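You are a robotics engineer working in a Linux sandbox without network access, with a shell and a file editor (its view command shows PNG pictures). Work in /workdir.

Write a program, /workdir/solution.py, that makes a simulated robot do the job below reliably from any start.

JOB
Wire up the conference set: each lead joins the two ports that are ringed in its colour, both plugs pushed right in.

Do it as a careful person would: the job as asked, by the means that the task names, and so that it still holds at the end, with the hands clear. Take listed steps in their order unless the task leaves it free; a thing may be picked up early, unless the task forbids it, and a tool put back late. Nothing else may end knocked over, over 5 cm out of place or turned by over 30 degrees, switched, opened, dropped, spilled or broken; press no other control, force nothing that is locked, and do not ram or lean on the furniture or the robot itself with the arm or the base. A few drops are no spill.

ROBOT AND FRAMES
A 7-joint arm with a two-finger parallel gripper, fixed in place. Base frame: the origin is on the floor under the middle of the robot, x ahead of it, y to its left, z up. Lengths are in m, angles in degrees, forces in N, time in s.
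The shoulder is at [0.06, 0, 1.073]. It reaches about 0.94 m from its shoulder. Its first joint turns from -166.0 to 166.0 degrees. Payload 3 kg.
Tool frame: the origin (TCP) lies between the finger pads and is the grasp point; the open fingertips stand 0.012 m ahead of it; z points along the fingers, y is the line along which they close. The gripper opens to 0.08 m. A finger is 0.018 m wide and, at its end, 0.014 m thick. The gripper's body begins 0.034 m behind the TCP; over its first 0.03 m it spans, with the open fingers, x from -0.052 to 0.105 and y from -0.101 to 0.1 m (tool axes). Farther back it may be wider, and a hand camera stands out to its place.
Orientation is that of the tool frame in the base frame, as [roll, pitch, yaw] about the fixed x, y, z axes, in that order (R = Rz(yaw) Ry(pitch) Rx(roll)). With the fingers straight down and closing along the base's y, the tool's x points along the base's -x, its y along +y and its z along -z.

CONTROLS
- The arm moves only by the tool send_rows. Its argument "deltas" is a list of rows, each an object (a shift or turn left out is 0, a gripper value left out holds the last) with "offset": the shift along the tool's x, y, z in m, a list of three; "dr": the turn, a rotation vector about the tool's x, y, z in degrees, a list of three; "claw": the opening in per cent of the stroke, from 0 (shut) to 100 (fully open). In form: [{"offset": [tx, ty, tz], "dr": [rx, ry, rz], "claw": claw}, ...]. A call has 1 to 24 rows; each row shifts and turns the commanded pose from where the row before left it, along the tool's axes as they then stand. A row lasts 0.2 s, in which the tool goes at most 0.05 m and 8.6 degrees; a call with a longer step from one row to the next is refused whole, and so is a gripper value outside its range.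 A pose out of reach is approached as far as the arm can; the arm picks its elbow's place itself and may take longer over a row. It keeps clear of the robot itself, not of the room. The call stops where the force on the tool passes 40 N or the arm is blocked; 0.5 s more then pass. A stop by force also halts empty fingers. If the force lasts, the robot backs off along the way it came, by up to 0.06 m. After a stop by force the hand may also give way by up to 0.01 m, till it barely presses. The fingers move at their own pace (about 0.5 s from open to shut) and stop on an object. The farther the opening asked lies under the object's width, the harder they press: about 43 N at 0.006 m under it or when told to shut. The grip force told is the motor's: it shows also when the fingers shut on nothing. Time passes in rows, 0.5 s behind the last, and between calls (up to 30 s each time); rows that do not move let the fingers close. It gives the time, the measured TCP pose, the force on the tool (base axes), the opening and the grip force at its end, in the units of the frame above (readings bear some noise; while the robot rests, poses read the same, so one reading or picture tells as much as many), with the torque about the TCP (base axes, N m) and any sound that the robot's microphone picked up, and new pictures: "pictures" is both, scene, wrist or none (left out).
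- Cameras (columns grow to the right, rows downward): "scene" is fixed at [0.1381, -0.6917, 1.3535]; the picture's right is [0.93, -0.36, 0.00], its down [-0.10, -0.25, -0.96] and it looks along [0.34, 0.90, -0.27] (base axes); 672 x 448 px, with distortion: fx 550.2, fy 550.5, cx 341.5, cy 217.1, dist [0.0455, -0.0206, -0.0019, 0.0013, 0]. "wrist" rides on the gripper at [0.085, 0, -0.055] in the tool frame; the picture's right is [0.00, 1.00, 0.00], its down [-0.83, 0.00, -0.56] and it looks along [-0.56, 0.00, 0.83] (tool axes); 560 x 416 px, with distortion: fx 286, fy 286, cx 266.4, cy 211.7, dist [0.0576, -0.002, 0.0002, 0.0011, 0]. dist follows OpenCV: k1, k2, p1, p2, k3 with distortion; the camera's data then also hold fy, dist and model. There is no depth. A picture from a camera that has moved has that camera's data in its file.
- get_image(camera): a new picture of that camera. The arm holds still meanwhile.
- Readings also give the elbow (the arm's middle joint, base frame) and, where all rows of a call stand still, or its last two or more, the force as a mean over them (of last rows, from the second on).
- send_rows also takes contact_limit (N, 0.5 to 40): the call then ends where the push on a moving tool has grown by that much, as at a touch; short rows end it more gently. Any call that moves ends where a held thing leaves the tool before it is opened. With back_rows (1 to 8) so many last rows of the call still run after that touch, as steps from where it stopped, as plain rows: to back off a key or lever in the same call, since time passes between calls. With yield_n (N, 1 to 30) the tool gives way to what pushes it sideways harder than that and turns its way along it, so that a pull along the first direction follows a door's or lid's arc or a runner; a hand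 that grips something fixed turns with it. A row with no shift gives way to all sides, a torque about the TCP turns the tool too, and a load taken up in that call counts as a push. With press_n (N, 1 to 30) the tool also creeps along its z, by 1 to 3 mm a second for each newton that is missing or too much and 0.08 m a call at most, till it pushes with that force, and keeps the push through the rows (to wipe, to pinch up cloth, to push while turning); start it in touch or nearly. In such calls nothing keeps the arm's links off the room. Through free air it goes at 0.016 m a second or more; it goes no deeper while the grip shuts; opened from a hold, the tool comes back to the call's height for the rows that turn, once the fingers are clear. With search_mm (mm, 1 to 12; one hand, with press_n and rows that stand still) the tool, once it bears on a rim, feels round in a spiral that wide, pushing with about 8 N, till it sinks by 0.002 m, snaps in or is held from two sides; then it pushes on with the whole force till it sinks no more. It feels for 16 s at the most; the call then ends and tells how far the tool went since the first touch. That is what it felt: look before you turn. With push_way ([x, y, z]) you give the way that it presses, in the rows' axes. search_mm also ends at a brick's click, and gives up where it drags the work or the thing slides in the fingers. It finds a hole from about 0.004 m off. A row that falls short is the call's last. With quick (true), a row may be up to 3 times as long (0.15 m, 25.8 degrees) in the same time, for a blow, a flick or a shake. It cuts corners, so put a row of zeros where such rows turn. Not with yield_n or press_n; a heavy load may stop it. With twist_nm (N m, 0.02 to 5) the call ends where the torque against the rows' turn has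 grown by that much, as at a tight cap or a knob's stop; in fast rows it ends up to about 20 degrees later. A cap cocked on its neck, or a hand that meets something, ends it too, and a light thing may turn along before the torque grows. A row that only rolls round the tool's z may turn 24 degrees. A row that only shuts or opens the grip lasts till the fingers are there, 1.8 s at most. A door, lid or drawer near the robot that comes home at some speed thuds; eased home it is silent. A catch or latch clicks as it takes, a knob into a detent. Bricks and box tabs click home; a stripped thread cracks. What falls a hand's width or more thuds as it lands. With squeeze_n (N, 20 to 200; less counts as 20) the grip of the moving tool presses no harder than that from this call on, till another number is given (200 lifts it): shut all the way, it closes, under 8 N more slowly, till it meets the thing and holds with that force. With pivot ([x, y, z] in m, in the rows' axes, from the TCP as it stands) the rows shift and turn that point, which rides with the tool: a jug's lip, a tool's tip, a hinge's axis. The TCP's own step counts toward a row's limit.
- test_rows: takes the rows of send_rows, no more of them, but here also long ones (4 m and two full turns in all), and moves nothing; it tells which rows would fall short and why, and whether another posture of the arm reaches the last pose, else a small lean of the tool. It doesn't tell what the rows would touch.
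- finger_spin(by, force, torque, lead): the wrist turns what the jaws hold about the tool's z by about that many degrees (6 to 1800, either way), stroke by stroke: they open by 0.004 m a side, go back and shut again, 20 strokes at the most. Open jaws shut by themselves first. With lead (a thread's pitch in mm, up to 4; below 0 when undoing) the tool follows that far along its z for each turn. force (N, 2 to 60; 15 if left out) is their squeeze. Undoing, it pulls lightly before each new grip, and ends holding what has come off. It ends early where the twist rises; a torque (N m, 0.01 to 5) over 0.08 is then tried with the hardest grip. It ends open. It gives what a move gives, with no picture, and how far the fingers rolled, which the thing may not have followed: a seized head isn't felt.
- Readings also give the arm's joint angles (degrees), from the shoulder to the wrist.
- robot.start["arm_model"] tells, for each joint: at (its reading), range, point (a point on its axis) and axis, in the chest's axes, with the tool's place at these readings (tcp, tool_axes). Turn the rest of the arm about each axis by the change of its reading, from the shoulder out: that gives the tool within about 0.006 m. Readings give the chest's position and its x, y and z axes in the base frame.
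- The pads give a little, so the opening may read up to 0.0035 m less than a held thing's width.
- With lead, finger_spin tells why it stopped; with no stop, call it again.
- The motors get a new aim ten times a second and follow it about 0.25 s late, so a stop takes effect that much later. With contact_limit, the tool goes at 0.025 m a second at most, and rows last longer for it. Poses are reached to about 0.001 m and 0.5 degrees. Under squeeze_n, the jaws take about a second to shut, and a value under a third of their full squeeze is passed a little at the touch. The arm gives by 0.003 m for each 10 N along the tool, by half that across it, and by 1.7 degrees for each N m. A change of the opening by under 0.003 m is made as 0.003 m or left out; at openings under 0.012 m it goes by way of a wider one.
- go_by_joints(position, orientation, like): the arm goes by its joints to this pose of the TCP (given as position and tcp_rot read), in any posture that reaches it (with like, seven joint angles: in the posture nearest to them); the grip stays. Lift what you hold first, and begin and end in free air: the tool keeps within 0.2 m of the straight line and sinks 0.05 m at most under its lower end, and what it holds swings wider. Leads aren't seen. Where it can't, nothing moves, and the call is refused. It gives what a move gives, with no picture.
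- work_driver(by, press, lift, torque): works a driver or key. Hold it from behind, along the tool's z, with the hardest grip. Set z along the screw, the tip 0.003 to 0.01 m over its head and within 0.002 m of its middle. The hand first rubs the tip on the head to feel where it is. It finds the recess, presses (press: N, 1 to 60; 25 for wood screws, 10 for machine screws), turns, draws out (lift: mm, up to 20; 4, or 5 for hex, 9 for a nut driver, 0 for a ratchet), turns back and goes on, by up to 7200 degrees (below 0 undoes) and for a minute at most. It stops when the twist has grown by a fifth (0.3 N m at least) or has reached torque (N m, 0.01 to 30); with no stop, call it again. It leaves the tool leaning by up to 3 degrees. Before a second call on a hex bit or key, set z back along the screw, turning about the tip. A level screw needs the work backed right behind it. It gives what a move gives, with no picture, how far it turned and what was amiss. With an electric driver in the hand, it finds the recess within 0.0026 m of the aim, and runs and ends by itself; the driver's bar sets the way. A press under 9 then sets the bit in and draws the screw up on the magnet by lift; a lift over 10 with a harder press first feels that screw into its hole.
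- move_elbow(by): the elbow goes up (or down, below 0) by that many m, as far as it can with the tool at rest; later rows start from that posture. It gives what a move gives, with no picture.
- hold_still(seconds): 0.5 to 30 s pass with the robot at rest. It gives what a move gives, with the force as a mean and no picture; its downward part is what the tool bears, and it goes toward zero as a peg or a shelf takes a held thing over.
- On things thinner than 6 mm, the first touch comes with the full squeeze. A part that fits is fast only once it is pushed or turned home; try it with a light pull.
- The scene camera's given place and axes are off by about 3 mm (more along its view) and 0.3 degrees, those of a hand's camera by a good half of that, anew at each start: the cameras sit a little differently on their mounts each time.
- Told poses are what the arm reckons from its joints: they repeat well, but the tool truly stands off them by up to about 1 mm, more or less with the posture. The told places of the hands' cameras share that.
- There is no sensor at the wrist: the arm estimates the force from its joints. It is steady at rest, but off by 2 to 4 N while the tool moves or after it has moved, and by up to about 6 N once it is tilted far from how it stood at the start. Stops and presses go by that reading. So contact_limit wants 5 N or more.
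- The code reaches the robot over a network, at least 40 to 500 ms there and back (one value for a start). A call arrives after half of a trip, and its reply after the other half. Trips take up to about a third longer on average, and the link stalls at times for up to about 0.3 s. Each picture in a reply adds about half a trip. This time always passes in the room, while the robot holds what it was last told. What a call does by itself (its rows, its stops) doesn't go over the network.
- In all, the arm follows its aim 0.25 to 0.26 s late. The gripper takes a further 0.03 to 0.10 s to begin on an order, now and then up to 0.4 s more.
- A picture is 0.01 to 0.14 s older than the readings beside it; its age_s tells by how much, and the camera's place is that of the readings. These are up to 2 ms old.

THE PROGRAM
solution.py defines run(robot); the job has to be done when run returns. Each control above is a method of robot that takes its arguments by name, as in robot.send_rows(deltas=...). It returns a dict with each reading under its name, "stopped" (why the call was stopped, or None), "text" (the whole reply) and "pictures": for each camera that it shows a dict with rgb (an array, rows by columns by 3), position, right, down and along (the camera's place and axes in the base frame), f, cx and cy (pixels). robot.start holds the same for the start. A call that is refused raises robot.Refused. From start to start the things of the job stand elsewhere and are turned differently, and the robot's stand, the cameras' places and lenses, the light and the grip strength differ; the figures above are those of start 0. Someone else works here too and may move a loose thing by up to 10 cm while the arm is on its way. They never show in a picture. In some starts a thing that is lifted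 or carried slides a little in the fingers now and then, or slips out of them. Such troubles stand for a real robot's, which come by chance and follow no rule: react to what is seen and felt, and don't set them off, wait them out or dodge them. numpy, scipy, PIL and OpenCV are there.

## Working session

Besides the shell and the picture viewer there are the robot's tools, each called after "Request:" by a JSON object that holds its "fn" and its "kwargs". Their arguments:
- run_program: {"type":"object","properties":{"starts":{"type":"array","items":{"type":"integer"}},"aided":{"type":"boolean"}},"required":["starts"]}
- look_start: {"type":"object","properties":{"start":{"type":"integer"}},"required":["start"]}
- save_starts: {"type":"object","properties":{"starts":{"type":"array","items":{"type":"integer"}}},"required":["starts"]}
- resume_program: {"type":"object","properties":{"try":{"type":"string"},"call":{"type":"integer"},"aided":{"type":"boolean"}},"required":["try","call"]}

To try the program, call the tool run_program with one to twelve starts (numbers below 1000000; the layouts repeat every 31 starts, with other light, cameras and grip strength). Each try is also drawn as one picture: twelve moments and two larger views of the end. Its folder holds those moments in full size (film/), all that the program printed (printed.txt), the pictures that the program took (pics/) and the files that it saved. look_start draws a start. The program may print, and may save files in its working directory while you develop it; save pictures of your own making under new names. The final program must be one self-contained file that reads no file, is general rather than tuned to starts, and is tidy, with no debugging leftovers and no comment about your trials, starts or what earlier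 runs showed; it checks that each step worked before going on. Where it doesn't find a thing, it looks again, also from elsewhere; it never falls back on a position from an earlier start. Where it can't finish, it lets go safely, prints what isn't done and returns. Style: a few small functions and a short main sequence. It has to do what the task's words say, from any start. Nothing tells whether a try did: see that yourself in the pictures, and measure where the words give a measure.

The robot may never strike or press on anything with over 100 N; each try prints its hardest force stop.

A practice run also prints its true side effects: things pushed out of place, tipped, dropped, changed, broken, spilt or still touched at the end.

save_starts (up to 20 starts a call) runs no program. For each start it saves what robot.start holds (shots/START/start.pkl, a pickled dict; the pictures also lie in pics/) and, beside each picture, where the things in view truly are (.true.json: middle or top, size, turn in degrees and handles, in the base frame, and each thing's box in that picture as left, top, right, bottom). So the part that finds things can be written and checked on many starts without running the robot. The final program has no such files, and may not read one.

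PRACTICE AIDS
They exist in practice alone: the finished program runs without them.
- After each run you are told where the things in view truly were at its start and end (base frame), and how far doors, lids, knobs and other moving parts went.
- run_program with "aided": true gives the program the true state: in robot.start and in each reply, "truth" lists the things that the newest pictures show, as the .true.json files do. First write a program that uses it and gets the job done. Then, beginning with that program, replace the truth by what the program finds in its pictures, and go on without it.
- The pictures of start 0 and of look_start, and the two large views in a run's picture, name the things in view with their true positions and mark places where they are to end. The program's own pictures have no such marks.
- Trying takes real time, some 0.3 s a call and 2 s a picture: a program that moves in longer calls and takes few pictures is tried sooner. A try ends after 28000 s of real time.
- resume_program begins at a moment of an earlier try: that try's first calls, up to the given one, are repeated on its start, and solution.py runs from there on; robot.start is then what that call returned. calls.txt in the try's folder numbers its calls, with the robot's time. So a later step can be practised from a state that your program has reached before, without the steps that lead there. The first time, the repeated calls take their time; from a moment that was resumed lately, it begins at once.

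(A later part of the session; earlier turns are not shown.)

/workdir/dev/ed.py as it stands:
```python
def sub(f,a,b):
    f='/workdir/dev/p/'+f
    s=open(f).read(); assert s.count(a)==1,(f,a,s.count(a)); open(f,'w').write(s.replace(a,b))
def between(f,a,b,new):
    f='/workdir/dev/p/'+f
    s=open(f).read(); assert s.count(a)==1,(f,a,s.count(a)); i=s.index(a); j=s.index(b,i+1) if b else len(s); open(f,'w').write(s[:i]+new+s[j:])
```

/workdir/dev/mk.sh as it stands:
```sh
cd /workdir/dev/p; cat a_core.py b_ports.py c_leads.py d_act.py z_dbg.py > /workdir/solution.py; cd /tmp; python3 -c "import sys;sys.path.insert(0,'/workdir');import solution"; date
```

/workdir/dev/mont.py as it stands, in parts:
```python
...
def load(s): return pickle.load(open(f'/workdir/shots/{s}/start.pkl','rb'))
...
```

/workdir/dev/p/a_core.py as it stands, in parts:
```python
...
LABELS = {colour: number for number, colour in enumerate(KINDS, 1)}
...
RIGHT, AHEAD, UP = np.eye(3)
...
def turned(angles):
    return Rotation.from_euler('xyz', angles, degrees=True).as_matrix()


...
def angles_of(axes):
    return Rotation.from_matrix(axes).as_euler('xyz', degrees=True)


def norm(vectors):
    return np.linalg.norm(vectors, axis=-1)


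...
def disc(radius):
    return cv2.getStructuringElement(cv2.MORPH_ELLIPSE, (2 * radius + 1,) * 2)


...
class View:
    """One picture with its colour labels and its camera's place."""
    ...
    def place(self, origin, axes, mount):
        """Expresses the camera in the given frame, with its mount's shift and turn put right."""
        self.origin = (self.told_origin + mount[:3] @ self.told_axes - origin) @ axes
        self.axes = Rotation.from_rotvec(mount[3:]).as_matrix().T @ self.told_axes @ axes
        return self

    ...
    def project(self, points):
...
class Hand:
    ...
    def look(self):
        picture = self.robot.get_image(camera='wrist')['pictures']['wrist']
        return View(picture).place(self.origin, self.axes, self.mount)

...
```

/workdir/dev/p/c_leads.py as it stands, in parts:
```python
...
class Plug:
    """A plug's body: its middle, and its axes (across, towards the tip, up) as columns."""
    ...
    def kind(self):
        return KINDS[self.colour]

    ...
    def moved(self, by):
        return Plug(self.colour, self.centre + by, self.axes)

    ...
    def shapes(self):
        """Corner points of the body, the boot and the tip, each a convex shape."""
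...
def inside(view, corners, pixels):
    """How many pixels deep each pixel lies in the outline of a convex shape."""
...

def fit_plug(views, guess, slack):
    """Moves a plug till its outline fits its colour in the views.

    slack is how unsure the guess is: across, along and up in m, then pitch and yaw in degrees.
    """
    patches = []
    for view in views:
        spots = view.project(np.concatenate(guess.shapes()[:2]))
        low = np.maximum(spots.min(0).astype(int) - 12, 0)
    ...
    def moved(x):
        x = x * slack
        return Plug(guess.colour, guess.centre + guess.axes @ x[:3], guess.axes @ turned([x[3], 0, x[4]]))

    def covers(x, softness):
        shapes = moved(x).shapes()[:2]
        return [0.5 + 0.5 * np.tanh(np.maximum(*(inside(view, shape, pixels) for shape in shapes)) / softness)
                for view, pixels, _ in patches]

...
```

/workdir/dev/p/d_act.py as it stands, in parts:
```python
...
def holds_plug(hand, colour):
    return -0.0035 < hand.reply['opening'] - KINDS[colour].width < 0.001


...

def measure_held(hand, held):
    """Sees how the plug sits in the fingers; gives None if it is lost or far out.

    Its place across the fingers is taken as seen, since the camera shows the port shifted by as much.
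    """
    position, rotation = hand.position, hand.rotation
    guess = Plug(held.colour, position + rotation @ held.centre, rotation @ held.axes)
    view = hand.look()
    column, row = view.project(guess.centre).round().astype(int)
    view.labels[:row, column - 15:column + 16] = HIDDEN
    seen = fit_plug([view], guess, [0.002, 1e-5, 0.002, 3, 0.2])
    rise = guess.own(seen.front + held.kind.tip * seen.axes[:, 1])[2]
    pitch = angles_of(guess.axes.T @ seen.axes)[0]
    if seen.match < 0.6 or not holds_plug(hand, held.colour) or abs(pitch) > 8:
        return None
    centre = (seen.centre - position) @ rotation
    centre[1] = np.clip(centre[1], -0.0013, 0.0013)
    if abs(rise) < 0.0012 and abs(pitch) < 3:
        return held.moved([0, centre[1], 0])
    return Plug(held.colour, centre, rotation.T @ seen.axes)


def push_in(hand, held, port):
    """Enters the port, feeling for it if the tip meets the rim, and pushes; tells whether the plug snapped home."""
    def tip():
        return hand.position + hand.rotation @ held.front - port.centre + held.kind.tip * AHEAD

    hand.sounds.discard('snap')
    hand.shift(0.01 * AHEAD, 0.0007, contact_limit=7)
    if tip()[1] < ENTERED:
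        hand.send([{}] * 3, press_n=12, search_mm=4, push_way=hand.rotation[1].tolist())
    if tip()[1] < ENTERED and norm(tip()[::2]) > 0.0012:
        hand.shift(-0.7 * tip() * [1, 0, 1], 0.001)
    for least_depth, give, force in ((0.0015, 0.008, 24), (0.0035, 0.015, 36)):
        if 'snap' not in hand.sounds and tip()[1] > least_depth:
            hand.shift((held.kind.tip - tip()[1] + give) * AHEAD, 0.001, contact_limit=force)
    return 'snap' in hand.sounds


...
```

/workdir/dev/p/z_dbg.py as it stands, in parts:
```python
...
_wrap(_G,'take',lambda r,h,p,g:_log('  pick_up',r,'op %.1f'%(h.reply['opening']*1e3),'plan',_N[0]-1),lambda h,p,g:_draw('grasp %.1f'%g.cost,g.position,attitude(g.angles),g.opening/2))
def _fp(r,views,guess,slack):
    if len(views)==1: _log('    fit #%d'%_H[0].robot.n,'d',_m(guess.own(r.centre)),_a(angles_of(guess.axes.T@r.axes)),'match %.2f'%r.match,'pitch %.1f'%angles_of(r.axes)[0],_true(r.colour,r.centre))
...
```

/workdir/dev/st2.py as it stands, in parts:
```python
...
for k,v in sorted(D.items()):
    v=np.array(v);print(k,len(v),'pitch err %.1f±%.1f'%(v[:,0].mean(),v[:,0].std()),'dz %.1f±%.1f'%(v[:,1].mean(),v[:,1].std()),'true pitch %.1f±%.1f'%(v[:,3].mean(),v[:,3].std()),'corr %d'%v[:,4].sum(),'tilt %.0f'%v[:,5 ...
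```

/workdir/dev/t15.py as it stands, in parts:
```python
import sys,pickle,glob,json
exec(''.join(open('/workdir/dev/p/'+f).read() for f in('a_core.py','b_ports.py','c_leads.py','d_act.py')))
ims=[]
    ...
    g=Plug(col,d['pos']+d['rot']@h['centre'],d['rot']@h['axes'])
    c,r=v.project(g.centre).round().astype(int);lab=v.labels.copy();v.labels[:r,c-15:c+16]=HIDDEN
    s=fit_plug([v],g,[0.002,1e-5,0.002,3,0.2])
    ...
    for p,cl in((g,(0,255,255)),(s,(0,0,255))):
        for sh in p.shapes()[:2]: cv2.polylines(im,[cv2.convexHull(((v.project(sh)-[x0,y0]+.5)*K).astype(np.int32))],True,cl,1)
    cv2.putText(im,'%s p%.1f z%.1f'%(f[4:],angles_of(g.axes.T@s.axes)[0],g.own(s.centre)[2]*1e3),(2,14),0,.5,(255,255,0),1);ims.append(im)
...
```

View /workdir/viz/a.png

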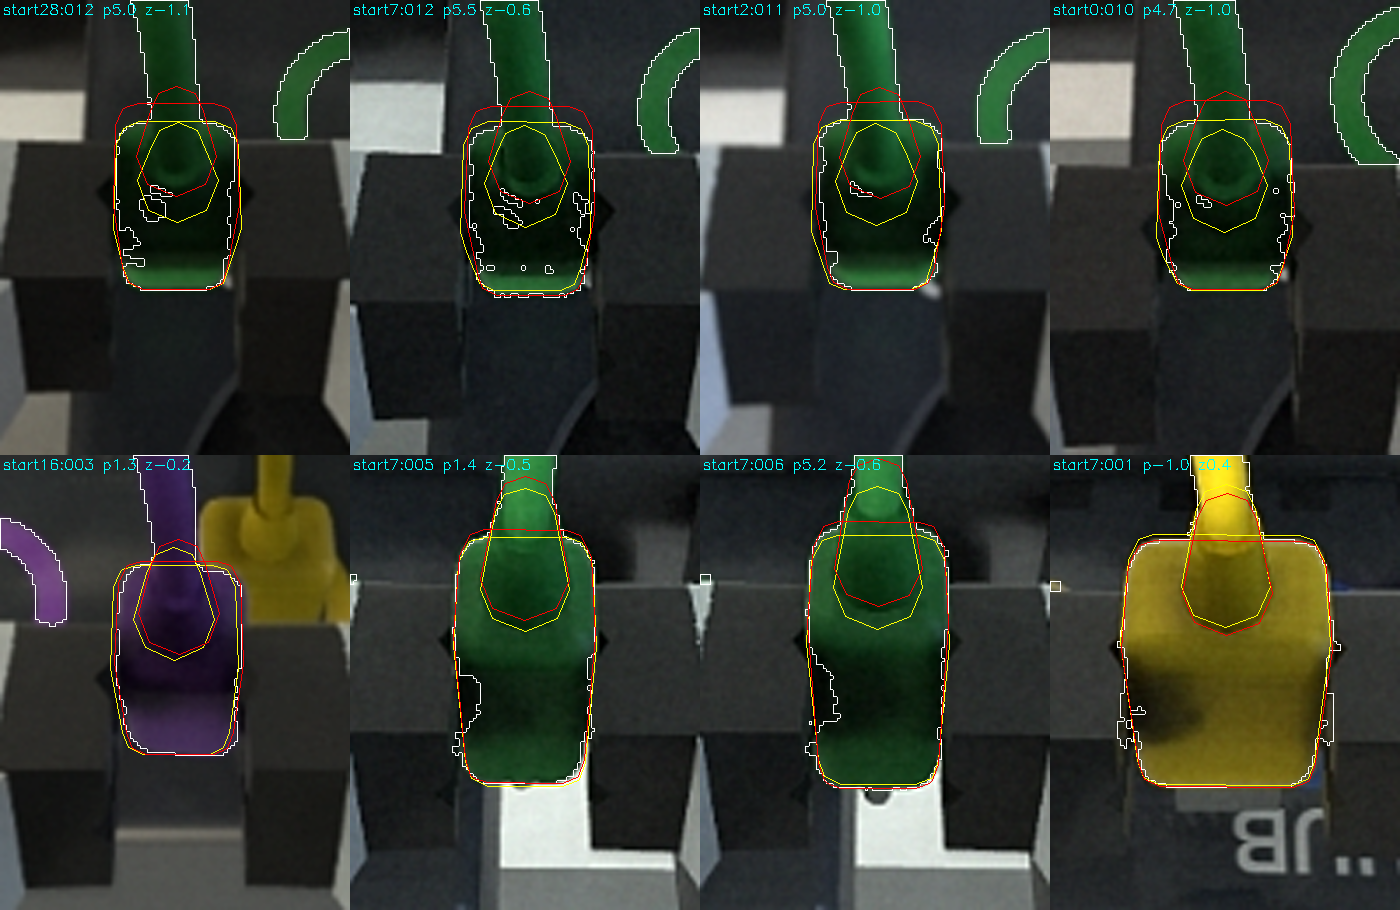

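```bash
cd /workdir/dev; python3 - <<'E'
from ed import *
sub('c_leads.py','def fit_plug(views, guess, slack):','def fit_plug(views, guess, slack, with_boot=True):')
sub('c_leads.py','''        shapes = moved(x).shapes()[:2]
        return [0.5 + 0.5 * np.tanh(np.maximum(*(inside(view, shape, pixels) for shape in shapes)) / softness)''','''        shapes = moved(x).shapes()[:1 + with_boot]
        return [0.5 + 0.5 * np.tanh(np.max([inside(view, shape, pixels) for shape in shapes], 0) / softness)''')
between('d_act.py','def measure_held(hand, held):','def push_in(','''def body_outline(view, plug):
    """The pixels of a held plug's body, without its cable and with its shaded parts filled in."""
    corners = view.project(plug.shapes()[0]).round().astype(np.int32)
    near = cv2.dilate(cv2.fillConvexPoly(np.zeros_like(view.labels), cv2.convexHull(corners), 1), np.ones((61, 9), np.uint8))
    own = cv2.morphologyEx(near & (view.labels == LABELS[plug.colour]), cv2.MORPH_CLOSE, disc(3))
    width = int(0.33 * np.ptp(corners[:, 0])) * 2 + 1
    wide = cv2.findNonZero(cv2.morphologyEx(own, cv2.MORPH_OPEN, np.ones((3, width), np.uint8)))
    body = np.zeros_like(own)
    return body if wide is None else cv2.fillConvexPoly(body, cv2.convexHull(wide), 1)


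def measure_held(hand, held):
    """Sees how the plug sits in the fingers; gives None if it is lost or far out.

    Its place across the fingers is taken as seen, since the camera shows the port shifted by as much.
    """
    position, rotation = hand.position, hand.rotation
    guess = Plug(held.colour, position + rotation @ held.centre, rotation @ held.axes)
    view = hand.look()
    view.labels = LABELS[held.colour] * body_outline(view, guess)
    seen = fit_plug([view], guess, [0.002, 1e-5, 0.002, 3, 0.2], with_boot=False)
    rise = guess.own(seen.front + held.kind.tip * seen.axes[:, 1])[2]
    pitch = angles_of(guess.axes.T @ seen.axes)[0]
    if seen.match < 0.8 or not holds_plug(hand, held.colour) or abs(pitch) > 8:
        return None
    centre = (seen.centre - position) @ rotation
    centre[1] = np.clip(centre[1], -0.0013, 0.0013)
    if abs(rise) < 0.0012 and abs(pitch) < 3:
        return held.moved([0, centre[1], 0])
    return Plug(held.colour, centre, rotation.T @ seen.axes)


''')
sub('z_dbg.py','def _fp(r,views,guess,slack):','def _fp(r,views,guess,slack,**k):')
E
cat > t13.py <<'E'
import sys,pickle,glob,json,collections
exec(''.join(open('/workdir/dev/p/'+f).read() for f in('a_core.py','b_ports.py','c_leads.py','d_act.py')))
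from multiprocessing import Pool
def true(d,g):
    best=None
    for q in d['truth'] or []:
        if q['name']==g.colour+' plug':
            yw=q['yaw']-angles_of(d['axes'])[2];pt=q['tilt']-90;a=turned([pt,0,yw])[:,1]
            ce=(np.array(q['centre'])-d['origin'])@d['axes']+a*(0.005-g.kind.tip/2)-(0.926-d['origin'][2])*UP*1
            if best is None or norm(ce-g.centre)<norm(best[0]-g.centre): best=(ce,pt)
    return best
def one(f):
    d=pickle.load(open(f,'rb'))
    v=View(d['pic']).place(d['origin'],d['axes'],d['mount']);h=d['held'];col=h['colour']
    g=Plug(col,d['pos']+d['rot']@h['centre'],d['rot']@h['axes'])
    v.labels=LABELS[col]*body_outline(v,g)
    r=fit_plug([v],g,[0.002,float(sys.argv[1]),0.002,3,0.2],with_boot=False);t=true(d,g)
    if t is None: return
    L=(15+g.kind.tip*1e3);p=angles_of(g.axes.T@r.axes)[0];z=g.own(r.centre)[2]*1e3
    tp=t[1]-angles_of(g.axes)[0];tz=g.own(t[0])[2]*1e3
    return f,col,[abs(np.degrees(np.arcsin(h['axes'][2,1]))),p,tp,z,tz,z+L*np.radians(p),tz+L*np.radians(tp),r.match,r.misfit,g.own(r.centre)[0]*1e3,g.own(t[0])[1]*1e3,g.own(r.centre)[1]*1e3]
O=[o for o in Pool(8).map(one,sorted(sum([glob.glob(f'../runs/{a}/held_*.pkl') for a in sys.argv[2:]],[]))) if o]
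D=collections.defaultdict(list)
for f,col,row in O:
    if abs(row[1]-row[2])>3 or row[7]<.9 or row[8]>60: print(f[8:].replace('/held_',':')[:-4],col[0],'tilt %.0f pitch %.1f/%.0f z %.1f/%.1f tip %.1f/%.1f match %.2f misfit %.0f x %.1f y %.1f'%tuple(row[:-1]))
    if abs(row[2])<12: D[col,row[0]>15].append(row)
for k,R in sorted(D.items()):
    R=np.array(R);f=lambda a:'%.1f±%.1f'%(a.mean(),a.std())
    print(k,len(R),'pitch err',f(R[:,1]-R[:,2]),'true',f(R[:,2]),'tip err',f(R[:,5]-R[:,6]),'true tip',f(R[:,6]),'tip',f(R[:,5]),'misfit',f(R[:,8]),'y',f(R[:,10]),f(R[:,11]))
E
nproc; python3 t13.py 1e-5 '015_*' '017_*'
```

```text
2
015_start12:001 y tilt 10 pitch -3.2/0 z 0.6/-0.5 tip -1.0/-0.5 match 0.98 misfit 38 x 0.4 y 1.0
015_start12:004 r tilt 10 pitch -1.6/-0 z -1.0/-0.4 tip -1.8/-0.5 match 0.99 misfit 63 x 0.8 y -0.3
015_start12:006 b tilt 22 pitch -0.1/-0 z 0.3/0.8 tip 0.3/0.8 match 0.99 misfit 95 x 1.1 y -0.7
015_start12:007 b tilt 10 pitch -3.2/-0 z 0.0/-0.6 tip -1.3/-0.7 match 0.99 misfit 116 x 0.5 y 1.0
015_start12:008 b tilt 10 pitch -4.9/-2 z -0.7/-0.1 tip -2.7/-1.0 match 0.99 misfit 101 x 0.3 y 0.6
015_start12:009 b tilt 10 pitch -7.5/-5 z -1.0/-0.9 tip -4.1/-2.9 match 0.99 misfit 105 x 0.5 y 0.4
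015_start12:010 b tilt 10 pitch -1.7/0 z -0.3/0.1 tip -1.0/0.3 match 0.99 misfit 124 x 0.9 y 0.2
015_start12:011 y tilt 10 pitch -1.1/-0 z -0.9/-0.5 tip -1.5/-0.6 match 0.99 misfit 124 x 0.7 y -0.5
015_start15:001 y tilt 10 pitch -2.2/0 z 1.0/0.5 tip -0.1/0.6 match 0.99 misfit 92 x 0.6 y 1.2
015_start15:003 p tilt 10 pitch -3.2/-0 z 0.3/-0.5 tip -1.1/-0.5 match 0.99 misfit 56 x 0.9 y 0.4
015_start15:004 r tilt 10 pitch -3.2/-0 z 0.1/-0.0 tip -1.5/-0.0 match 0.99 misfit 52 x 0.4 y 0.2
015_start15:005 g tilt 10 pitch -2.8/0 z -0.0/-0.5 tip -1.4/-0.4 match 0.99 misfit 56 x 0.9 y 0.1
015_start15:006 b tilt 22 pitch -0.9/-0 z -0.3/-0.7 tip -0.7/-0.8 match 0.99 misfit 133 x 1.1 y 0.3
015_start15:007 b tilt 10 pitch -1.5/0 z 0.4/0.3 tip -0.3/0.4 match 0.99 misfit 123 x 0.6 y 0.2
015_start15:008 y tilt 10 pitch -0.8/-0 z 0.1/-0.5 tip -0.3/-0.5 match 0.99 misfit 112 x 0.8 y -0.2
015_start16:001 y tilt 10 pitch -1.5/0 z -0.1/0.3 tip -0.8/0.4 match 0.99 misfit 110 x -0.6 y -0.7
015_start16:003 p tilt 10 pitch -3.4/-0 z -0.5/-0.0 tip -2.0/-0.2 match 0.99 misfit 39 x -0.3 y 0.4
015_start16:005 b tilt 22 pitch -0.6/0 z 0.5/0.4 tip 0.3/0.5 match 0.99 misfit 103 x 0.0 y 1.2
015_start16:006 b tilt 10 pitch -0.6/-0 z 0.1/0.8 tip -0.1/0.8 match 0.99 misfit 139 x -0.8 y -0.1
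015_start17:001 y tilt 10 pitch -1.6/-0 z -0.0/-0.2 tip -0.8/-0.3 match 0.99 misfit 87 x 0.4 y 0.8
015_start17:003 p tilt 10 pitch -2.4/-0 z 0.3/-0.2 tip -0.7/-0.4 match 0.99 misfit 72 x 0.2 y -0.0
015_start17:005 g tilt 10 pitch -0.7/0 z -0.1/0.5 tip -0.5/0.6 match 0.99 misfit 78 x 0.3 y -0.6
015_start17:006 b tilt 22 pitch 0.1/-0 z 0.2/0.1 tip 0.2/0.0 match 0.99 misfit 122 x 0.6 y 0.5
015_start17:007 b tilt 10 pitch -0.0/0 z 0.1/-0.1 tip 0.0/-0.1 match 0.99 misfit 160 x 0.5 y 0.9
015_start17:008 y tilt 10 pitch -0.6/0 z -0.6/0.3 tip -0.8/0.4 match 1.00 misfit 64 x 0.2 y -0.8
015_start18:001 y tilt 10 pitch -5.7/-2 z 2.0/1.4 tip -0.8/0.4 match 0.99 misfit 55 x -0.1 y 0.9
015_start18:002 y tilt 10 pitch -3.2/-0 z 1.6/1.1 tip 0.0/1.0 match 0.99 misfit 55 x 0.4 y 1.2
015_start18:005 r tilt 10 pitch -3.3/-0 z -0.1/0.3 tip -1.7/0.2 match 0.99 misfit 41 x 0.1 y 0.3
015_start18:007 g tilt 10 pitch -1.6/0 z -0.1/-0.5 tip -0.8/-0.4 match 0.99 misfit 68 x 0.3 y 0.1
015_start18:008 b tilt 22 pitch 3.1/0 z 0.2/-0.1 tip 1.5/-0.0 match 0.99 misfit 125 x 0.7 y -0.2
015_start18:009 b tilt 10 pitch 10.1/0 z -1.5/0.8 tip 2.7/0.9 match 1.00 misfit 247 x 1.5 y -0.1
015_start18:010 y tilt 10 pitch 0.8/2 z -0.2/-0.6 tip 0.1/0.4 match 0.99 misfit 85 x 0.2 y -0.0
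015_start19:001 y tilt 22 pitch -0.9/0 z -0.3/-0.7 tip -0.7/-0.6 match 0.99 misfit 62 x -0.9 y -0.5
015_start19:007 r tilt 10 pitch -1.7/2 z 1.4/0.4 tip 0.5/1.4 match 0.99 misfit 70 x -0.6 y 0.8
015_start19:011 p tilt 10 pitch -3.0/0 z -0.2/-0.2 tip -1.5/-0.2 match 0.99 misfit 60 x -0.8 y -1.6
015_start19:013 b tilt 22 pitch -0.3/-0 z 0.1/-0.1 tip -0.1/-0.1 match 0.98 misfit 65 x -0.9 y 0.5
015_start19:015 b tilt 10 pitch -1.9/0 z -0.2/-0.1 tip -1.0/-0.1 match 0.99 misfit 117 x -0.6 y -1.5
015_start19:016 y tilt 10 pitch -1.9/0 z 0.5/-0.6 tip -0.4/-0.5 match 0.99 misfit 99 x -1.1 y 0.5
015_start20:001 y tilt 10 pitch -1.2/1 z 0.5/0.4 tip -0.1/1.1 match 0.99 misfit 81 x -0.3 y 0.9
015_start20:004 r tilt 10 pitch -3.5/-0 z 0.2/0.3 tip -1.6/0.1 match 0.99 misfit 44 x -0.2 y 1.3
015_start20:006 b tilt 22 pitch -0.1/0 z 0.4/-0.1 tip 0.4/-0.0 match 0.99 misfit 124 x 0.1 y 0.1
015_start20:007 b tilt 10 pitch -1.7/0 z 0.7/1.0 tip -0.0/1.1 match 0.99 misfit 111 x -0.2 y 1.0
015_start20:008 y tilt 10 pitch -0.0/-0 z -0.2/-0.2 tip -0.2/-0.4 match 1.00 misfit 119 x -0.6 y -1.7
015_start21:001 y tilt 10 pitch -0.2/-0 z -0.6/0.2 tip -0.7/0.2 match 0.99 misfit 143 x -0.5 y -1.0
015_start21:004 r tilt 10 pitch -3.8/0 z -0.3/-0.8 tip -2.3/-0.7 match 0.99 misfit 61 x -0.8 y 1.2
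015_start21:005 g tilt 10 pitch -3.7/0 z 0.3/0.2 tip -1.5/0.3 match 0.99 misfit 45 x -0.6 y 1.7
015_start21:007 b tilt 10 pitch -1.7/0 z -0.4/-0.3 tip -1.1/-0.2 match 0.99 misfit 106 x -0.5 y -0.3
015_start21:008 y tilt 10 pitch -1.2/0 z 0.4/-0.0 tip -0.1/0.2 match 0.99 misfit 74 x -0.5 y 0.2
015_start22:003 p tilt 10 pitch -2.2/-0 z -0.2/-0.6 tip -1.2/-0.7 match 0.99 misfit 79 x -0.1 y -0.7
015_start22:004 r tilt 10 pitch -3.1/0 z 0.0/0.3 tip -1.5/0.5 match 0.99 misfit 58 x -0.3 y 0.4
015_start22:006 b tilt 22 pitch -1.3/0 z 0.2/0.4 tip -0.3/0.4 match 0.99 misfit 89 x 0.1 y 0.1
015_start22:007 b tilt 10 pitch -1.6/-0 z 0.4/0.4 tip -0.3/0.4 match 0.99 misfit 115 x -0.0 y -0.2
015_start22:008 y tilt 11 pitch -3.4/0 z 1.6/0.3 tip -0.0/0.5 match 0.98 misfit 60 x -0.4 y 2.9
015_start23:001 y tilt 22 pitch -2.5/0 z 0.5/-0.3 tip -0.8/-0.1 match 0.99 misfit 81 x 0.3 y -0.1
015_start23:003 p tilt 10 pitch -3.3/0 z 0.3/0.1 tip -1.1/0.2 match 0.99 misfit 46 x 0.1 y -0.3
015_start23:004 r tilt 10 pitch -2.0/0 z 0.0/0.1 tip -1.0/0.2 match 0.99 misfit 117 x -0.1 y -0.5
015_start23:008 b tilt 10 pitch 2.4/4 z -0.1/-0.4 tip 0.9/1.2 match 0.99 misfit 75 x 0.2 y 0.2
015_start23:009 y tilt 10 pitch -0.8/0 z -0.5/0.3 tip -0.8/0.5 match 0.99 misfit 94 x 0.4 y -0.9
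015_start23:010 r tilt 22 pitch -1.7/0 z 0.4/-0.3 tip -0.5/-0.2 match 0.99 misfit 64 x 0.2 y 0.4
015_start25:001 y tilt 10 pitch -3.2/-0 z 0.4/0.3 tip -1.2/0.3 match 0.99 misfit 84 x -0.2 y 0.5
015_start25:002 p tilt 10 pitch -3.0/0 z 1.0/0.1 tip -0.3/0.1 match 0.99 misfit 80 x 0.1 y 1.0
015_start25:003 p tilt 10 pitch -2.4/0 z 0.1/0.3 tip -1.0/0.4 match 0.99 misfit 69 x 0.1 y -0.1
015_start25:004 r tilt 10 pitch -3.8/0 z 0.6/0.6 tip -1.3/0.6 match 0.98 misfit 37 x -0.5 y 0.7
015_start25:005 b tilt 22 pitch 1.9/3 z 0.3/0.1 tip 1.1/1.4 match 0.99 misfit 130 x 0.1 y 0.7
015_start25:006 b tilt 10 pitch 2.2/4 z -0.3/-0.6 tip 0.7/1.2 match 0.99 misfit 196 x 0.3 y 0.0
015_start25:007 y tilt 10 pitch -3.9/0 z 2.4/0.0 tip 0.6/0.2 match 0.98 misfit 95 x -0.5 y 3.3
015_start8:001 y tilt 10 pitch -1.4/0 z 0.2/-0.1 tip -0.5/0.1 match 0.99 misfit 138 x -0.8 y 0.4
015_start8:008 b tilt 10 pitch -0.9/0 z 0.0/0.4 tip -0.4/0.4 match 0.99 misfit 88 x -0.3 y -1.0
015_start8:009 y tilt 10 pitch -1.0/0 z 0.8/0.4 tip 0.3/0.5 match 0.99 misfit 149 x -0.6 y 1.2
017_start0:001 y tilt 10 pitch -3.9/-0 z 0.8/-0.1 tip -1.1/-0.2 match 0.99 misfit 90 x 0.0 y 0.8
017_start0:002 p tilt 10 pitch -1.8/0 z 0.5/0.3 tip -0.3/0.4 match 0.99 misfit 68 x -0.0 y -1.5
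017_start0:003 p tilt 10 pitch -0.5/2 z 0.7/0.3 tip 0.5/1.1 match 0.99 misfit 68 x -0.2 y -0.3
017_start0:005 g tilt 10 pitch -1.4/2 z 0.1/-0.1 tip -0.6/0.9 match 0.99 misfit 69 x -0.0 y -0.4
017_start0:006 b tilt 22 pitch -0.5/1 z 0.5/0.1 tip 0.3/0.4 match 0.99 misfit 132 x 0.5 y -1.0
017_start0:007 b tilt 10 pitch -1.8/-0 z 0.7/-0.2 tip -0.1/-0.3 match 0.99 misfit 122 x -0.1 y -0.3
017_start0:008 y tilt 10 pitch 1.4/3 z -0.6/-1.0 tip 0.1/0.7 match 0.99 misfit 125 x -0.3 y -1.5
017_start1:001 y tilt 10 pitch -1.5/-0 z 0.2/0.4 tip -0.5/0.2 match 0.99 misfit 153 x -0.2 y 0.3
017_start1:004 p tilt 27 pitch -4.8/-50 z -6.4/-10.3 tip -8.5/-32.0 match 0.99 misfit 98 x 0.1 y -10.1
017_start1:007 r tilt 10 pitch -2.5/0 z 0.9/0.5 tip -0.4/0.6 match 0.99 misfit 79 x -0.4 y 1.5
017_start1:008 g tilt 10 pitch -3.0/0 z 0.8/0.1 tip -0.7/0.1 match 0.99 misfit 42 x -0.5 y 1.1
017_start1:009 b tilt 10 pitch -1.3/0 z 0.2/0.3 tip -0.4/0.3 match 0.99 misfit 107 x -0.0 y -0.9
017_start1:010 y tilt 10 pitch -2.5/-0 z 0.7/0.3 tip -0.5/0.3 match 0.99 misfit 144 x 0.0 y 1.0
017_start1:013 b tilt 22 pitch -0.9/0 z 0.0/0.2 tip -0.3/0.3 match 0.99 misfit 141 x 0.5 y 0.8
017_start10:001 y tilt 10 pitch -3.2/-0 z 0.3/-0.5 tip -1.2/-0.5 match 0.99 misfit 57 x -1.4 y -0.0
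017_start10:002 p tilt 10 pitch -3.3/0 z 0.3/-0.5 tip -1.2/-0.4 match 0.99 misfit 32 x -0.7 y 0.0
017_start10:004 r tilt 10 pitch -2.8/-0 z 0.2/-0.2 tip -1.2/-0.2 match 0.99 misfit 64 x -0.8 y 1.2
017_start10:005 g tilt 10 pitch -2.7/-0 z 0.1/0.4 tip -1.3/0.3 match 0.99 misfit 67 x -1.2 y 0.5
017_start10:008 b tilt 10 pitch -1.7/0 z -0.1/-0.1 tip -0.8/-0.0 match 0.99 misfit 80 x -1.0 y -0.6
017_start10:009 y tilt 10 pitch -1.2/-0 z 0.5/0.2 tip -0.1/0.2 match 0.99 misfit 72 x -1.3 y 0.7
017_start10:010 y tilt 10 pitch -0.9/0 z 0.5/-0.2 tip 0.0/-0.1 match 0.99 misfit 101 x -1.3 y -0.3
017_start16:001 y tilt 10 pitch -1.7/0 z 0.2/0.5 tip -0.6/0.6 match 0.99 misfit 83 x -0.2 y 0.1
017_start16:006 r tilt 10 pitch -3.2/0 z 0.6/-0.0 tip -1.0/0.1 match 0.99 misfit 49 x -0.5 y 0.9
017_start16:008 b tilt 22 pitch -0.2/0 z -0.0/0.7 tip -0.1/0.7 match 0.99 misfit 178 x 0.4 y 1.1
017_start16:009 b tilt 22 pitch -7.6/-8 z -2.1/-1.9 tip -5.2/-5.1 match 0.99 misfit 109 x -0.2 y -0.2
017_start16:010 b tilt 10 pitch 0.6/0 z -1.2/-0.4 tip -1.0/-0.3 match 0.99 misfit 155 x -0.6 y -0.3
017_start19:001 y tilt 22 pitch -1.1/0 z 0.3/0.5 tip -0.2/0.6 match 0.99 misfit 124 x -0.9 y -0.7
017_start19:004 p tilt 27 pitch -7.3/-4 z -0.5/-0.1 tip -3.6/-1.8 match 0.98 misfit 27 x -0.5 y 1.4
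017_start19:008 b tilt 22 pitch -0.5/0 z 0.0/0.3 tip -0.2/0.4 match 0.99 misfit 75 x -0.5 y 0.6
017_start19:009 b tilt 10 pitch -1.4/0 z -0.2/-0.2 tip -0.8/-0.0 match 0.99 misfit 125 x -0.5 y -0.7
017_start19:010 y tilt 10 pitch -2.1/0 z 0.6/0.0 tip -0.4/0.1 match 0.99 misfit 144 x -0.7 y 0.8
017_start19:011 y tilt 10 pitch -2.4/0 z 1.0/-0.4 tip -0.2/-0.3 match 0.99 misfit 138 x -0.8 y 1.5
017_start2:001 y tilt 10 pitch 1.2/3 z -0.2/-0.8 tip 0.4/0.6 match 0.99 misfit 60 x -0.5 y -0.0
017_start2:003 p tilt 10 pitch -1.6/-0 z 0.2/-0.7 tip -0.5/-0.7 match 0.99 misfit 66 x -0.3 y -1.2
017_start2:007 b tilt 22 pitch -0.6/-0 z 0.3/0.5 tip -0.0/0.4 match 0.99 misfit 97 x -0.1 y -0.7
017_start2:008 b tilt 10 pitch 3.0/0 z -1.0/0.1 tip 0.3/0.1 match 0.99 misfit 176 x -0.1 y -1.1
017_start2:009 y tilt 10 pitch -0.6/-0 z -0.8/-0.7 tip -1.1/-0.7 match 1.00 misfit 75 x -0.4 y -0.9
017_start26:001 y tilt 10 pitch -2.1/0 z 0.6/0.5 tip -0.4/0.5 match 0.99 misfit 82 x 0.6 y 2.1
017_start26:003 p tilt 10 pitch -4.1/-0 z 1.3/0.8 tip -0.5/0.8 match 0.98 misfit 38 x -0.2 y 2.1
017_start26:006 b tilt 22 pitch 0.1/-0 z 0.1/0.3 tip 0.1/0.3 match 0.99 misfit 116 x 1.0 y 0.2
017_start26:007 b tilt 10 pitch -1.1/-0 z -0.2/-0.6 tip -0.6/-0.8 match 0.99 misfit 121 x 0.9 y 1.2
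017_start26:008 y tilt 10 pitch 1.1/0 z -0.6/0.5 tip -0.1/0.6 match 1.00 misfit 106 x 0.5 y -1.6
017_start27:001 y tilt 10 pitch -2.5/0 z 0.4/-0.4 tip -0.8/-0.4 match 0.99 misfit 65 x 0.9 y 1.3
017_start27:002 y tilt 10 pitch 0.2/1 z -1.8/-1.1 tip -1.7/-0.6 match 0.99 misfit 73 x 0.7 y -0.3
017_start27:004 p tilt 10 pitch -2.4/0 z 0.5/-0.4 tip -0.6/-0.4 match 0.99 misfit 69 x 1.2 y 0.7
017_start27:005 r tilt 10 pitch -1.0/-0 z 0.3/0.8 tip -0.2/0.8 match 0.99 misfit 67 x 0.9 y -0.4
017_start27:006 g tilt 10 pitch -0.7/-0 z 0.3/0.6 tip -0.1/0.5 match 0.99 misfit 74 x 0.8 y -0.0
017_start27:007 b tilt 22 pitch -0.3/1 z -1.5/-1.9 tip -1.6/-1.4 match 0.99 misfit 82 x 1.0 y 0.4
017_start27:008 b tilt 22 pitch -3.3/-2 z -2.0/-2.3 tip -3.4/-3.2 match 0.99 misfit 78 x 1.5 y -0.9
017_start27:009 b tilt 10 pitch -1.8/0 z 1.0/0.6 tip 0.3/0.7 match 0.99 misfit 123 x 0.9 y 0.9
017_start27:010 y tilt 10 pitch -0.5/0 z 0.2/0.0 tip -0.0/0.2 match 0.99 misfit 117 x 0.9 y -0.1
017_start28:001 y tilt 10 pitch -2.7/-0 z -0.2/-0.1 tip -1.5/-0.3 match 0.99 misfit 131 x -0.0 y 0.2
017_start28:002 y tilt 10 pitch -3.5/-4 z -0.9/-0.5 tip -2.7/-2.4 match 0.99 misfit 125 x 0.3 y -0.5
017_start28:005 p tilt 10 pitch -7.3/-4 z -1.0/-0.9 tip -4.2/-2.7 match 0.98 misfit 32 x 0.0 y 0.9
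017_start28:008 b tilt 22 pitch -0.4/0 z 0.1/-0.2 tip -0.0/-0.1 match 0.99 misfit 70 x 0.5 y 0.3
017_start28:009 b tilt 10 pitch -0.8/0 z 0.2/-0.3 tip -0.1/-0.2 match 0.99 misfit 100 x -0.3 y 0.5
017_start28:010 y tilt 10 pitch -0.8/0 z 0.1/0.5 tip -0.3/0.7 match 0.99 misfit 158 x 0.1 y 0.6
017_start29:001 y tilt 10 pitch -2.0/-0 z 0.7/0.5 tip -0.2/0.3 match 0.99 misfit 109 x 0.2 y 0.8
017_start29:002 p tilt 10 pitch -3.3/-1 z 2.0/1.7 tip 0.6/1.4 match 0.99 misfit 73 x 0.1 y 0.3
017_start29:003 p tilt 10 pitch -3.0/-0 z 1.1/0.1 tip -0.2/0.0 match 0.99 misfit 72 x 0.2 y 0.5
017_start29:004 r tilt 10 pitch -3.9/-2 z 0.7/0.3 tip -1.3/-0.8 match 0.99 misfit 72 x 0.2 y -0.0
017_start29:006 b tilt 22 pitch 2.9/4 z -0.4/-0.3 tip 0.8/1.3 match 0.99 misfit 156 x 0.7 y -0.3
017_start29:007 b tilt 10 pitch -2.1/-0 z 0.4/-0.4 tip -0.5/-0.4 match 0.99 misfit 125 x 0.2 y 0.5
017_start29:008 y tilt 10 pitch -0.1/0 z 0.5/-0.3 tip 0.4/-0.1 match 0.99 misfit 160 x 0.1 y -0.4
017_start29:009 r tilt 22 pitch -4.1/-0 z 0.5/0.1 tip -1.6/0.0 match 0.98 misfit 28 x -0.2 y 2.4
017_start30:001 y tilt 10 pitch -2.6/-0 z 0.6/0.0 tip -0.6/0.0 match 0.99 misfit 95 x 0.3 y 1.0
017_start30:003 p tilt 10 pitch -2.2/-0 z 0.4/0.2 tip -0.5/0.2 match 0.99 misfit 62 x 0.1 y 1.5
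017_start30:006 b tilt 22 pitch -0.7/0 z -0.2/0.4 tip -0.5/0.5 match 0.99 misfit 83 x 0.6 y -0.4
017_start30:007 b tilt 10 pitch -1.6/0 z 0.6/-0.1 tip -0.1/0.1 match 0.99 misfit 108 x 0.7 y 0.3
017_start30:008 y tilt 16 pitch -0.7/1 z 0.4/0.7 tip 0.0/0.9 match 0.99 misfit 127 x 0.5 y -0.3
017_start7:001 y tilt 10 pitch -1.5/-0 z 0.2/0.1 tip -0.5/0.0 match 0.99 misfit 102 x -0.1 y 0.3
017_start7:002 p tilt 10 pitch -3.3/-2 z 2.0/2.2 tip 0.6/1.2 match 0.99 misfit 62 x -0.3 y 1.2
017_start7:007 b tilt 22 pitch 1.3/-0 z 0.0/-0.0 tip 0.6/-0.1 match 0.99 misfit 154 x 0.9 y -0.1
017_start7:008 b tilt 22 pitch -0.7/-2 z -1.8/-0.6 tip -2.1/-1.3 match 0.99 misfit 179 x 1.0 y -3.7
017_start7:009 b tilt 10 pitch -1.1/0 z 0.2/-0.3 tip -0.3/-0.1 match 0.99 misfit 136 x -0.2 y 1.0
017_start7:010 y tilt 10 pitch 0.1/0 z 0.2/-0.1 tip 0.2/-0.0 match 0.99 misfit 193 x -0.4 y 0.1
('blue', np.False_) 27 pitch err -1.0±2.4 true 0.1±1.5 tip err -0.5±0.7 true tip 0.0±0.8 tip -0.4±1.2 misfit 125.9±35.5 y 0.1±0.7 -0.0±0.0
('blue', np.True_) 30 pitch err -0.4±0.9 true -0.4±2.4 tip err -0.2±0.5 true tip -0.4±1.6 tip -0.6±1.7 misfit 97.2±42.5 y -0.2±1.0 -0.0±0.0
('green', np.False_) 26 pitch err -2.2±0.7 true 0.3±1.0 tip err -1.1±0.5 true tip 0.1±0.5 tip -0.9±0.6 misfit 50.3±12.0 y 0.4±0.6 -0.0±0.0
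('green', np.True_) 49 pitch err -1.3±0.6 true 1.4±2.3 tip err -0.6±0.5 true tip 0.9±1.5 tip 0.3±1.6 misfit 28.6±4.2 y 0.6±0.9 0.0±0.0
('purple', np.False_) 30 pitch err -2.5±0.7 true -0.2±0.9 tip err -0.7±0.5 true tip 0.1±0.8 tip -0.7±0.9 misfit 54.2±15.9 y 0.1±0.9 -0.0±0.0
('purple', np.True_) 33 pitch err -1.9±0.7 true -0.9±1.8 tip err -0.7±0.5 true tip -0.3±1.3 tip -1.0±1.4 misfit 29.7±5.4 y 0.2±1.2 -0.0±0.0
('red', np.False_) 22 pitch err -2.4±0.9 true 0.2±1.0 tip err -1.1±0.5 true tip 0.2±0.7 tip -0.9±0.8 misfit 54.9±19.3 y 0.4±0.7 -0.0±0.0
('red', np.True_) 26 pitch err -2.3±0.5 true 0.3±0.9 tip err -1.1±0.5 true tip 0.4±0.8 tip -0.6±0.7 misfit 31.3±9.9 y 1.0±0.9 -0.0±0.0
('yellow', np.False_) 49 pitch err -1.7±1.1 true 0.1±1.0 tip err -0.6±0.5 true tip 0.1±0.6 tip -0.5±0.6 misfit 99.4±35.3 y 0.4±1.1 -0.0±0.0
('yellow', np.True_) 4 pitch err -1.6±0.8 true 0.3±0.2 tip err -0.6±0.3 true tip 0.2±0.6 tip -0.4±0.3 misfit 98.7±27.7 y -0.4±0.2 -0.0±0.0
```

```bash
cd /workdir/dev; sed -i 's/if abs(row\[1\]-row\[2\])>3 or row\[7\]<.9 or row\[8\]>60:/if abs(row[1]-row[2])>4 or row[7]<.9:/' t13.py; sed -i "s/v.labels=LABELS\[col\]\*body_outline(v,g)/b=body_outline(v,g);import os;exec(os.environ.get('X',''),globals(),L_:={'b':b});v.labels=LABELS[col]*L_['b']/" t13.py; sed -i "s/print(k,len(R),'pitch err',f(R\[:,1\]-R\[:,2\]).*/print(k[0],int(k[1]),len(R),'pitch err',f(R[:,1]-R[:,2]),'tip err',f(R[:,5]-R[:,6]),'z err',f(R[:,3]-R[:,4]),'misfit',f(R[:,8]),'match %.2f'%R[:,7].min())/" t13.py; X='b=cv2.dilate(b,disc(1))' python3 t13.py 1e-5 '015_*' '017_*'; X='b=b|np.roll(b,-1,0)' python3 t13.py 1e-5 '015_*' '017_*'
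```

```text
015_start18:008 b tilt 22 pitch 5.0/0 z 0.2/-0.1 tip 2.3/-0.0 match 0.99 misfit 175 x 0.6 y -0.2
015_start18:009 b tilt 10 pitch 12.7/0 z -1.6/0.8 tip 3.7/0.9 match 1.00 misfit 327 x 1.6 y -0.1
017_start1:004 p tilt 27 pitch -3.2/-50 z -6.3/-10.3 tip -7.7/-32.0 match 0.99 misfit 137 x 0.1 y -10.1
017_start2:008 b tilt 10 pitch 5.1/0 z -1.1/0.1 tip 1.1/0.1 match 0.99 misfit 234 x 0.1 y -1.1
blue 0 27 pitch err 1.0±2.5 tip err 0.3±0.7 z err -0.1±0.7 misfit 176.6±43.0 match 0.99
blue 1 30 pitch err 1.5±0.9 tip err 0.6±0.5 z err -0.1±0.4 misfit 138.2±53.5 match 0.99
green 0 26 pitch err -0.3±0.8 tip err -0.1±0.5 z err 0.0±0.5 misfit 91.8±18.4 match 0.99
green 1 49 pitch err 0.5±0.6 tip err 0.3±0.5 z err 0.1±0.4 misfit 33.1±7.0 match 0.97
purple 0 30 pitch err -0.6±0.6 tip err 0.1±0.5 z err 0.4±0.5 misfit 92.9±24.6 match 0.99
purple 1 33 pitch err -0.1±0.8 tip err 0.1±0.5 z err 0.1±0.5 misfit 51.5±12.7 match 0.99
red 0 22 pitch err -0.4±1.0 tip err -0.1±0.5 z err 0.1±0.4 misfit 97.0±26.1 match 0.99
red 1 26 pitch err -0.4±0.6 tip err -0.1±0.5 z err 0.1±0.4 misfit 52.2±18.7 match 0.99
yellow 0 49 pitch err 0.2±1.2 tip err 0.4±0.5 z err 0.3±0.7 misfit 146.6±44.9 match 0.99
yellow 1 4 pitch err 0.3±0.8 tip err 0.3±0.3 z err 0.2±0.4 misfit 139.0±35.2 match 0.99
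015_start18:009 b tilt 10 pitch 11.5/0 z -1.7/0.8 tip 3.1/0.9 match 1.00 misfit 260 x 1.5 y -0.1
017_start1:004 p tilt 27 pitch -4.8/-50 z -6.4/-10.3 tip -8.5/-32.0 match 0.99 misfit 98 x 0.0 y -10.1
blue 0 27 pitch err 0.0±2.5 tip err -0.2±0.7 z err -0.3±0.7 misfit 131.3±37.3 match 0.99
blue 1 30 pitch err 0.5±0.9 tip err -0.0±0.5 z err -0.2±0.4 misfit 102.5±44.5 match 0.98
green 0 26 pitch err -1.2±0.7 tip err -0.8±0.5 z err -0.2±0.5 misfit 52.5±12.9 match 0.99
green 1 49 pitch err -0.4±0.6 tip err -0.4±0.5 z err -0.1±0.4 misfit 28.2±3.8 match 0.94
purple 0 30 pitch err -1.5±0.6 tip err -0.5±0.5 z err 0.2±0.5 misfit 56.0±17.0 match 0.98
purple 1 33 pitch err -1.0±0.8 tip err -0.5±0.5 z err -0.1±0.5 misfit 30.4±5.9 match 0.97
red 0 22 pitch err -1.4±1.0 tip err -0.8±0.5 z err -0.1±0.4 misfit 57.3±20.1 match 0.98
red 1 26 pitch err -1.4±0.6 tip err -0.8±0.5 z err -0.1±0.4 misfit 32.0±11.0 match 0.97
yellow 0 49 pitch err -0.7±1.2 tip err -0.2±0.5 z err 0.1±0.6 misfit 103.8±36.8 match 0.98
yellow 1 4 pitch err -0.6±0.7 tip err -0.3±0.3 z err -0.0±0.4 misfit 104.3±29.1 match 0.99
```

```bash
cd /workdir/dev; sed -i 's/v.labels\[:r,c-15:c+16\]=HIDDEN/v.labels=LABELS[col]*cv2.dilate(body_outline(v,g),disc(1))/; s/3,0.2\])/3,0.2],with_boot=False)/; s/p.shapes()\[:2\]/p.shapes()[:1]/' t15.py; python3 t15.py 015_start18:009 017_start2:008 015_start18:008 017_start1:004
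```

```text
(no output)
```

View /workdir/viz/a.png

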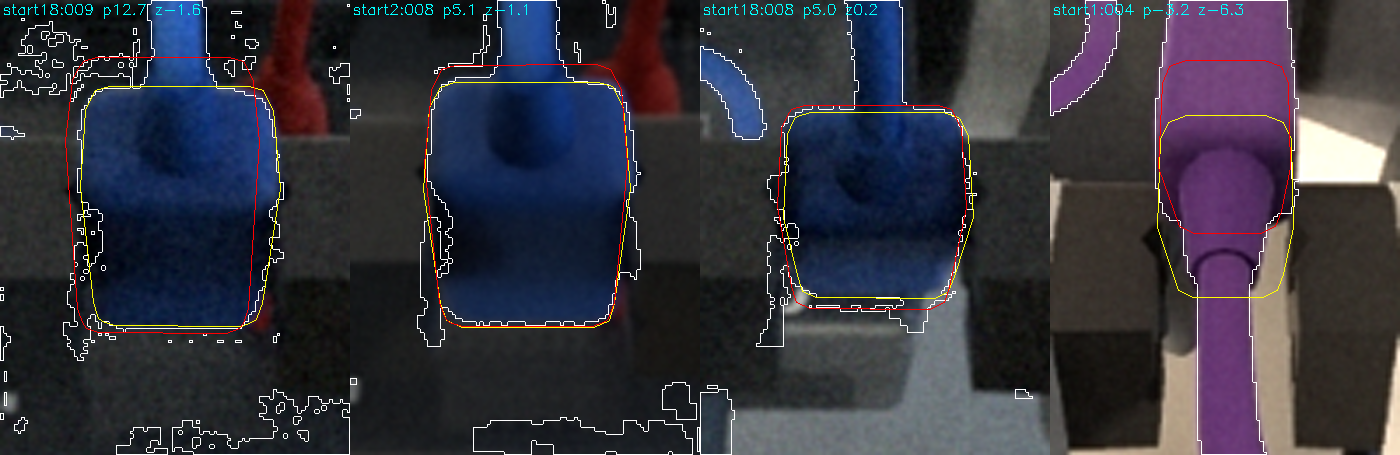

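```bash
cd /workdir/dev; python3 - <<'E'
from ed import *
between('d_act.py','def body_outline(view, plug):','def measure_held','''def body_outline(view, plug):
    """The pixels of a held plug's body, without its cable and with its shaded parts filled in."""
    corners = view.project(plug.shapes()[0]).round().astype(np.int32)
    expected = cv2.fillConvexPoly(np.zeros_like(view.labels), cv2.convexHull(corners), 1)
    saturation = cv2.cvtColor(cv2.GaussianBlur(view.picture['rgb'], (0, 0), 0.8), cv2.COLOR_RGB2HSV)[..., 1]
    pure = (view.labels == LABELS[plug.colour]) & (saturation > 0.6 * np.median(saturation[expected > 0]))
    own = cv2.morphologyEx(cv2.dilate(expected, np.ones((61, 9), np.uint8)) & pure, cv2.MORPH_OPEN, disc(2))
    band = np.ones((3, int(0.33 * np.ptp(corners[:, 0])) * 2 + 1), np.uint8)
    wide = cv2.morphologyEx(cv2.morphologyEx(own, cv2.MORPH_CLOSE, disc(3)), cv2.MORPH_OPEN, band)
    if wide.any():
        cv2.fillConvexPoly(wide, cv2.convexHull(cv2.findNonZero(wide)), 1)
    return cv2.dilate(wide, disc(1))


''')
sub('d_act.py','or abs(pitch) > 8:','or abs(pitch) > 7 or abs(rise) > 0.005:')
E
sed -i "s/'z err',f(R\[:,3\]-R\[:,4\])/'z err',f(R[:,3]-R[:,4]),'x',f(R[:,9]-np.array([np.median([r[9] for g,c,r in O if g.split('held')[0]==h.split('held')[0]]) for h,c,r in O if (c,r[0]>15)==k and abs(r[2])<12]))/" t13.py; python3 t13.py 1e-5 '015_*' '017_*'
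```

```text
015_start12:002 p tilt 27 pitch -7.7/-1 z -0.4/0.8 tip -3.8/0.4 match 0.98 misfit 29 x 0.8 y -1.7
015_start16:002 p tilt 27 pitch -8.8/-0 z -0.9/-0.2 tip -4.8/-0.5 match 0.98 misfit 53 x -0.3 y 1.6
015_start17:002 p tilt 27 pitch -6.7/0 z -0.7/0.7 tip -3.6/0.8 match 0.99 misfit 39 x 0.0 y 0.4
015_start18:003 p tilt 27 pitch -9.6/-1 z -1.0/1.0 tip -5.2/0.6 match 0.97 misfit 36 x 0.9 y 0.1
015_start19:002 p tilt 27 pitch -8.9/-0 z -1.0/0.0 tip -4.9/-0.0 match 0.96 misfit 37 x -0.8 y 1.9
015_start19:003 p tilt 27 pitch -8.9/-1 z -0.5/0.8 tip -4.4/0.5 match 0.95 misfit 38 x -1.2 y 1.4
015_start19:004 p tilt 27 pitch -9.0/-1 z -1.2/0.0 tip -5.2/-0.3 match 0.95 misfit 40 x -0.9 y 2.2
015_start19:006 p tilt 27 pitch -8.5/-2 z -1.3/-0.2 tip -5.0/-1.1 match 0.99 misfit 44 x -0.7 y -0.0
015_start19:010 p tilt 22 pitch -13.6/-6 z -3.6/-1.2 tip -9.6/-3.9 match 0.98 misfit 60 x -1.4 y -3.2
015_start19:014 b tilt 22 pitch -12.2/-6 z -2.7/-1.5 tip -7.8/-4.0 match 0.99 misfit 47 x -0.7 y -0.5
015_start21:002 p tilt 27 pitch -9.1/-0 z -1.4/-0.3 tip -5.4/-0.4 match 0.97 misfit 39 x -0.4 y 0.1
015_start22:002 p tilt 27 pitch -8.5/0 z -1.5/0.2 tip -5.2/0.4 match 0.99 misfit 34 x -0.2 y 0.4
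017_start1:003 p tilt 27 pitch -10.1/-1 z -2.3/-0.9 tip -6.7/-1.3 match 0.96 misfit 40 x -0.2 y 1.4
017_start1:004 p tilt 27 pitch -3.3/-50 z -6.3/-10.3 tip -7.7/-32.0 match 0.99 misfit 89 x 0.2 y -10.1
017_start1:005 p tilt 27 pitch -9.4/-1 z -1.1/0.5 tip -5.2/0.0 match 0.99 misfit 39 x -0.3 y 0.1
017_start16:002 p tilt 27 pitch -8.5/-0 z -1.0/-0.0 tip -4.7/-0.1 match 0.97 misfit 47 x -0.2 y 1.6
017_start19:002 p tilt 27 pitch -8.7/-0 z -0.9/0.1 tip -4.7/-0.0 match 0.94 misfit 51 x -0.5 y 1.2
017_start19:003 p tilt 27 pitch -8.7/-1 z -1.2/0.2 tip -5.0/-0.2 match 0.96 misfit 51 x -0.5 y 1.5
017_start19:004 p tilt 27 pitch -8.8/-4 z -1.0/-0.1 tip -4.9/-1.8 match 0.96 misfit 44 x -0.5 y 1.4
017_start2:002 p tilt 22 pitch -14.3/-1 z -1.9/0.5 tip -8.1/0.1 match 0.99 misfit 75 x -0.4 y -0.4
017_start30:002 p tilt 27 pitch -9.2/0 z -1.6/0.5 tip -5.6/0.5 match 0.99 misfit 45 x 0.2 y 0.1
blue 0 27 pitch err -0.8±0.5 tip err -0.3±0.5 z err 0.0±0.5 x -0.1±0.2 misfit 57.7±11.6 match 0.99
blue 1 30 pitch err -0.7±1.3 tip err -0.6±0.8 z err -0.3±0.4 x 0.1±0.2 misfit 49.2±20.6 match 0.98
green 0 26 pitch err -1.3±1.0 tip err -0.7±0.6 z err -0.1±0.5 x 0.0±0.2 misfit 67.1±15.0 match 0.99
green 1 49 pitch err -0.0±0.6 tip err 0.1±0.5 z err 0.1±0.4 x 0.0±0.3 misfit 27.5±4.2 match 0.95
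purple 0 30 pitch err -1.4±0.8 tip err -0.3±0.6 z err 0.3±0.5 x -0.0±0.2 misfit 57.8±16.2 match 0.99
purple 1 33 pitch err -5.2±3.9 tip err -3.1±2.4 z err -0.8±0.8 x 0.0±0.2 misfit 42.0±11.1 match 0.94
red 0 22 pitch err -0.6±1.0 tip err -0.3±0.5 z err 0.1±0.4 x -0.0±0.2 misfit 66.8±14.4 match 0.99
red 1 26 pitch err -1.4±0.8 tip err -0.8±0.6 z err -0.1±0.4 x -0.1±0.2 misfit 40.7±13.7 match 0.98
yellow 0 49 pitch err -0.1±1.1 tip err 0.2±0.5 z err 0.3±0.6 x -0.0±0.2 misfit 84.0±26.6 match 0.98
yellow 1 4 pitch err -0.2±0.5 tip err -0.0±0.3 z err 0.1±0.4 x 0.0±0.2 misfit 65.4±14.0 match 0.99
```

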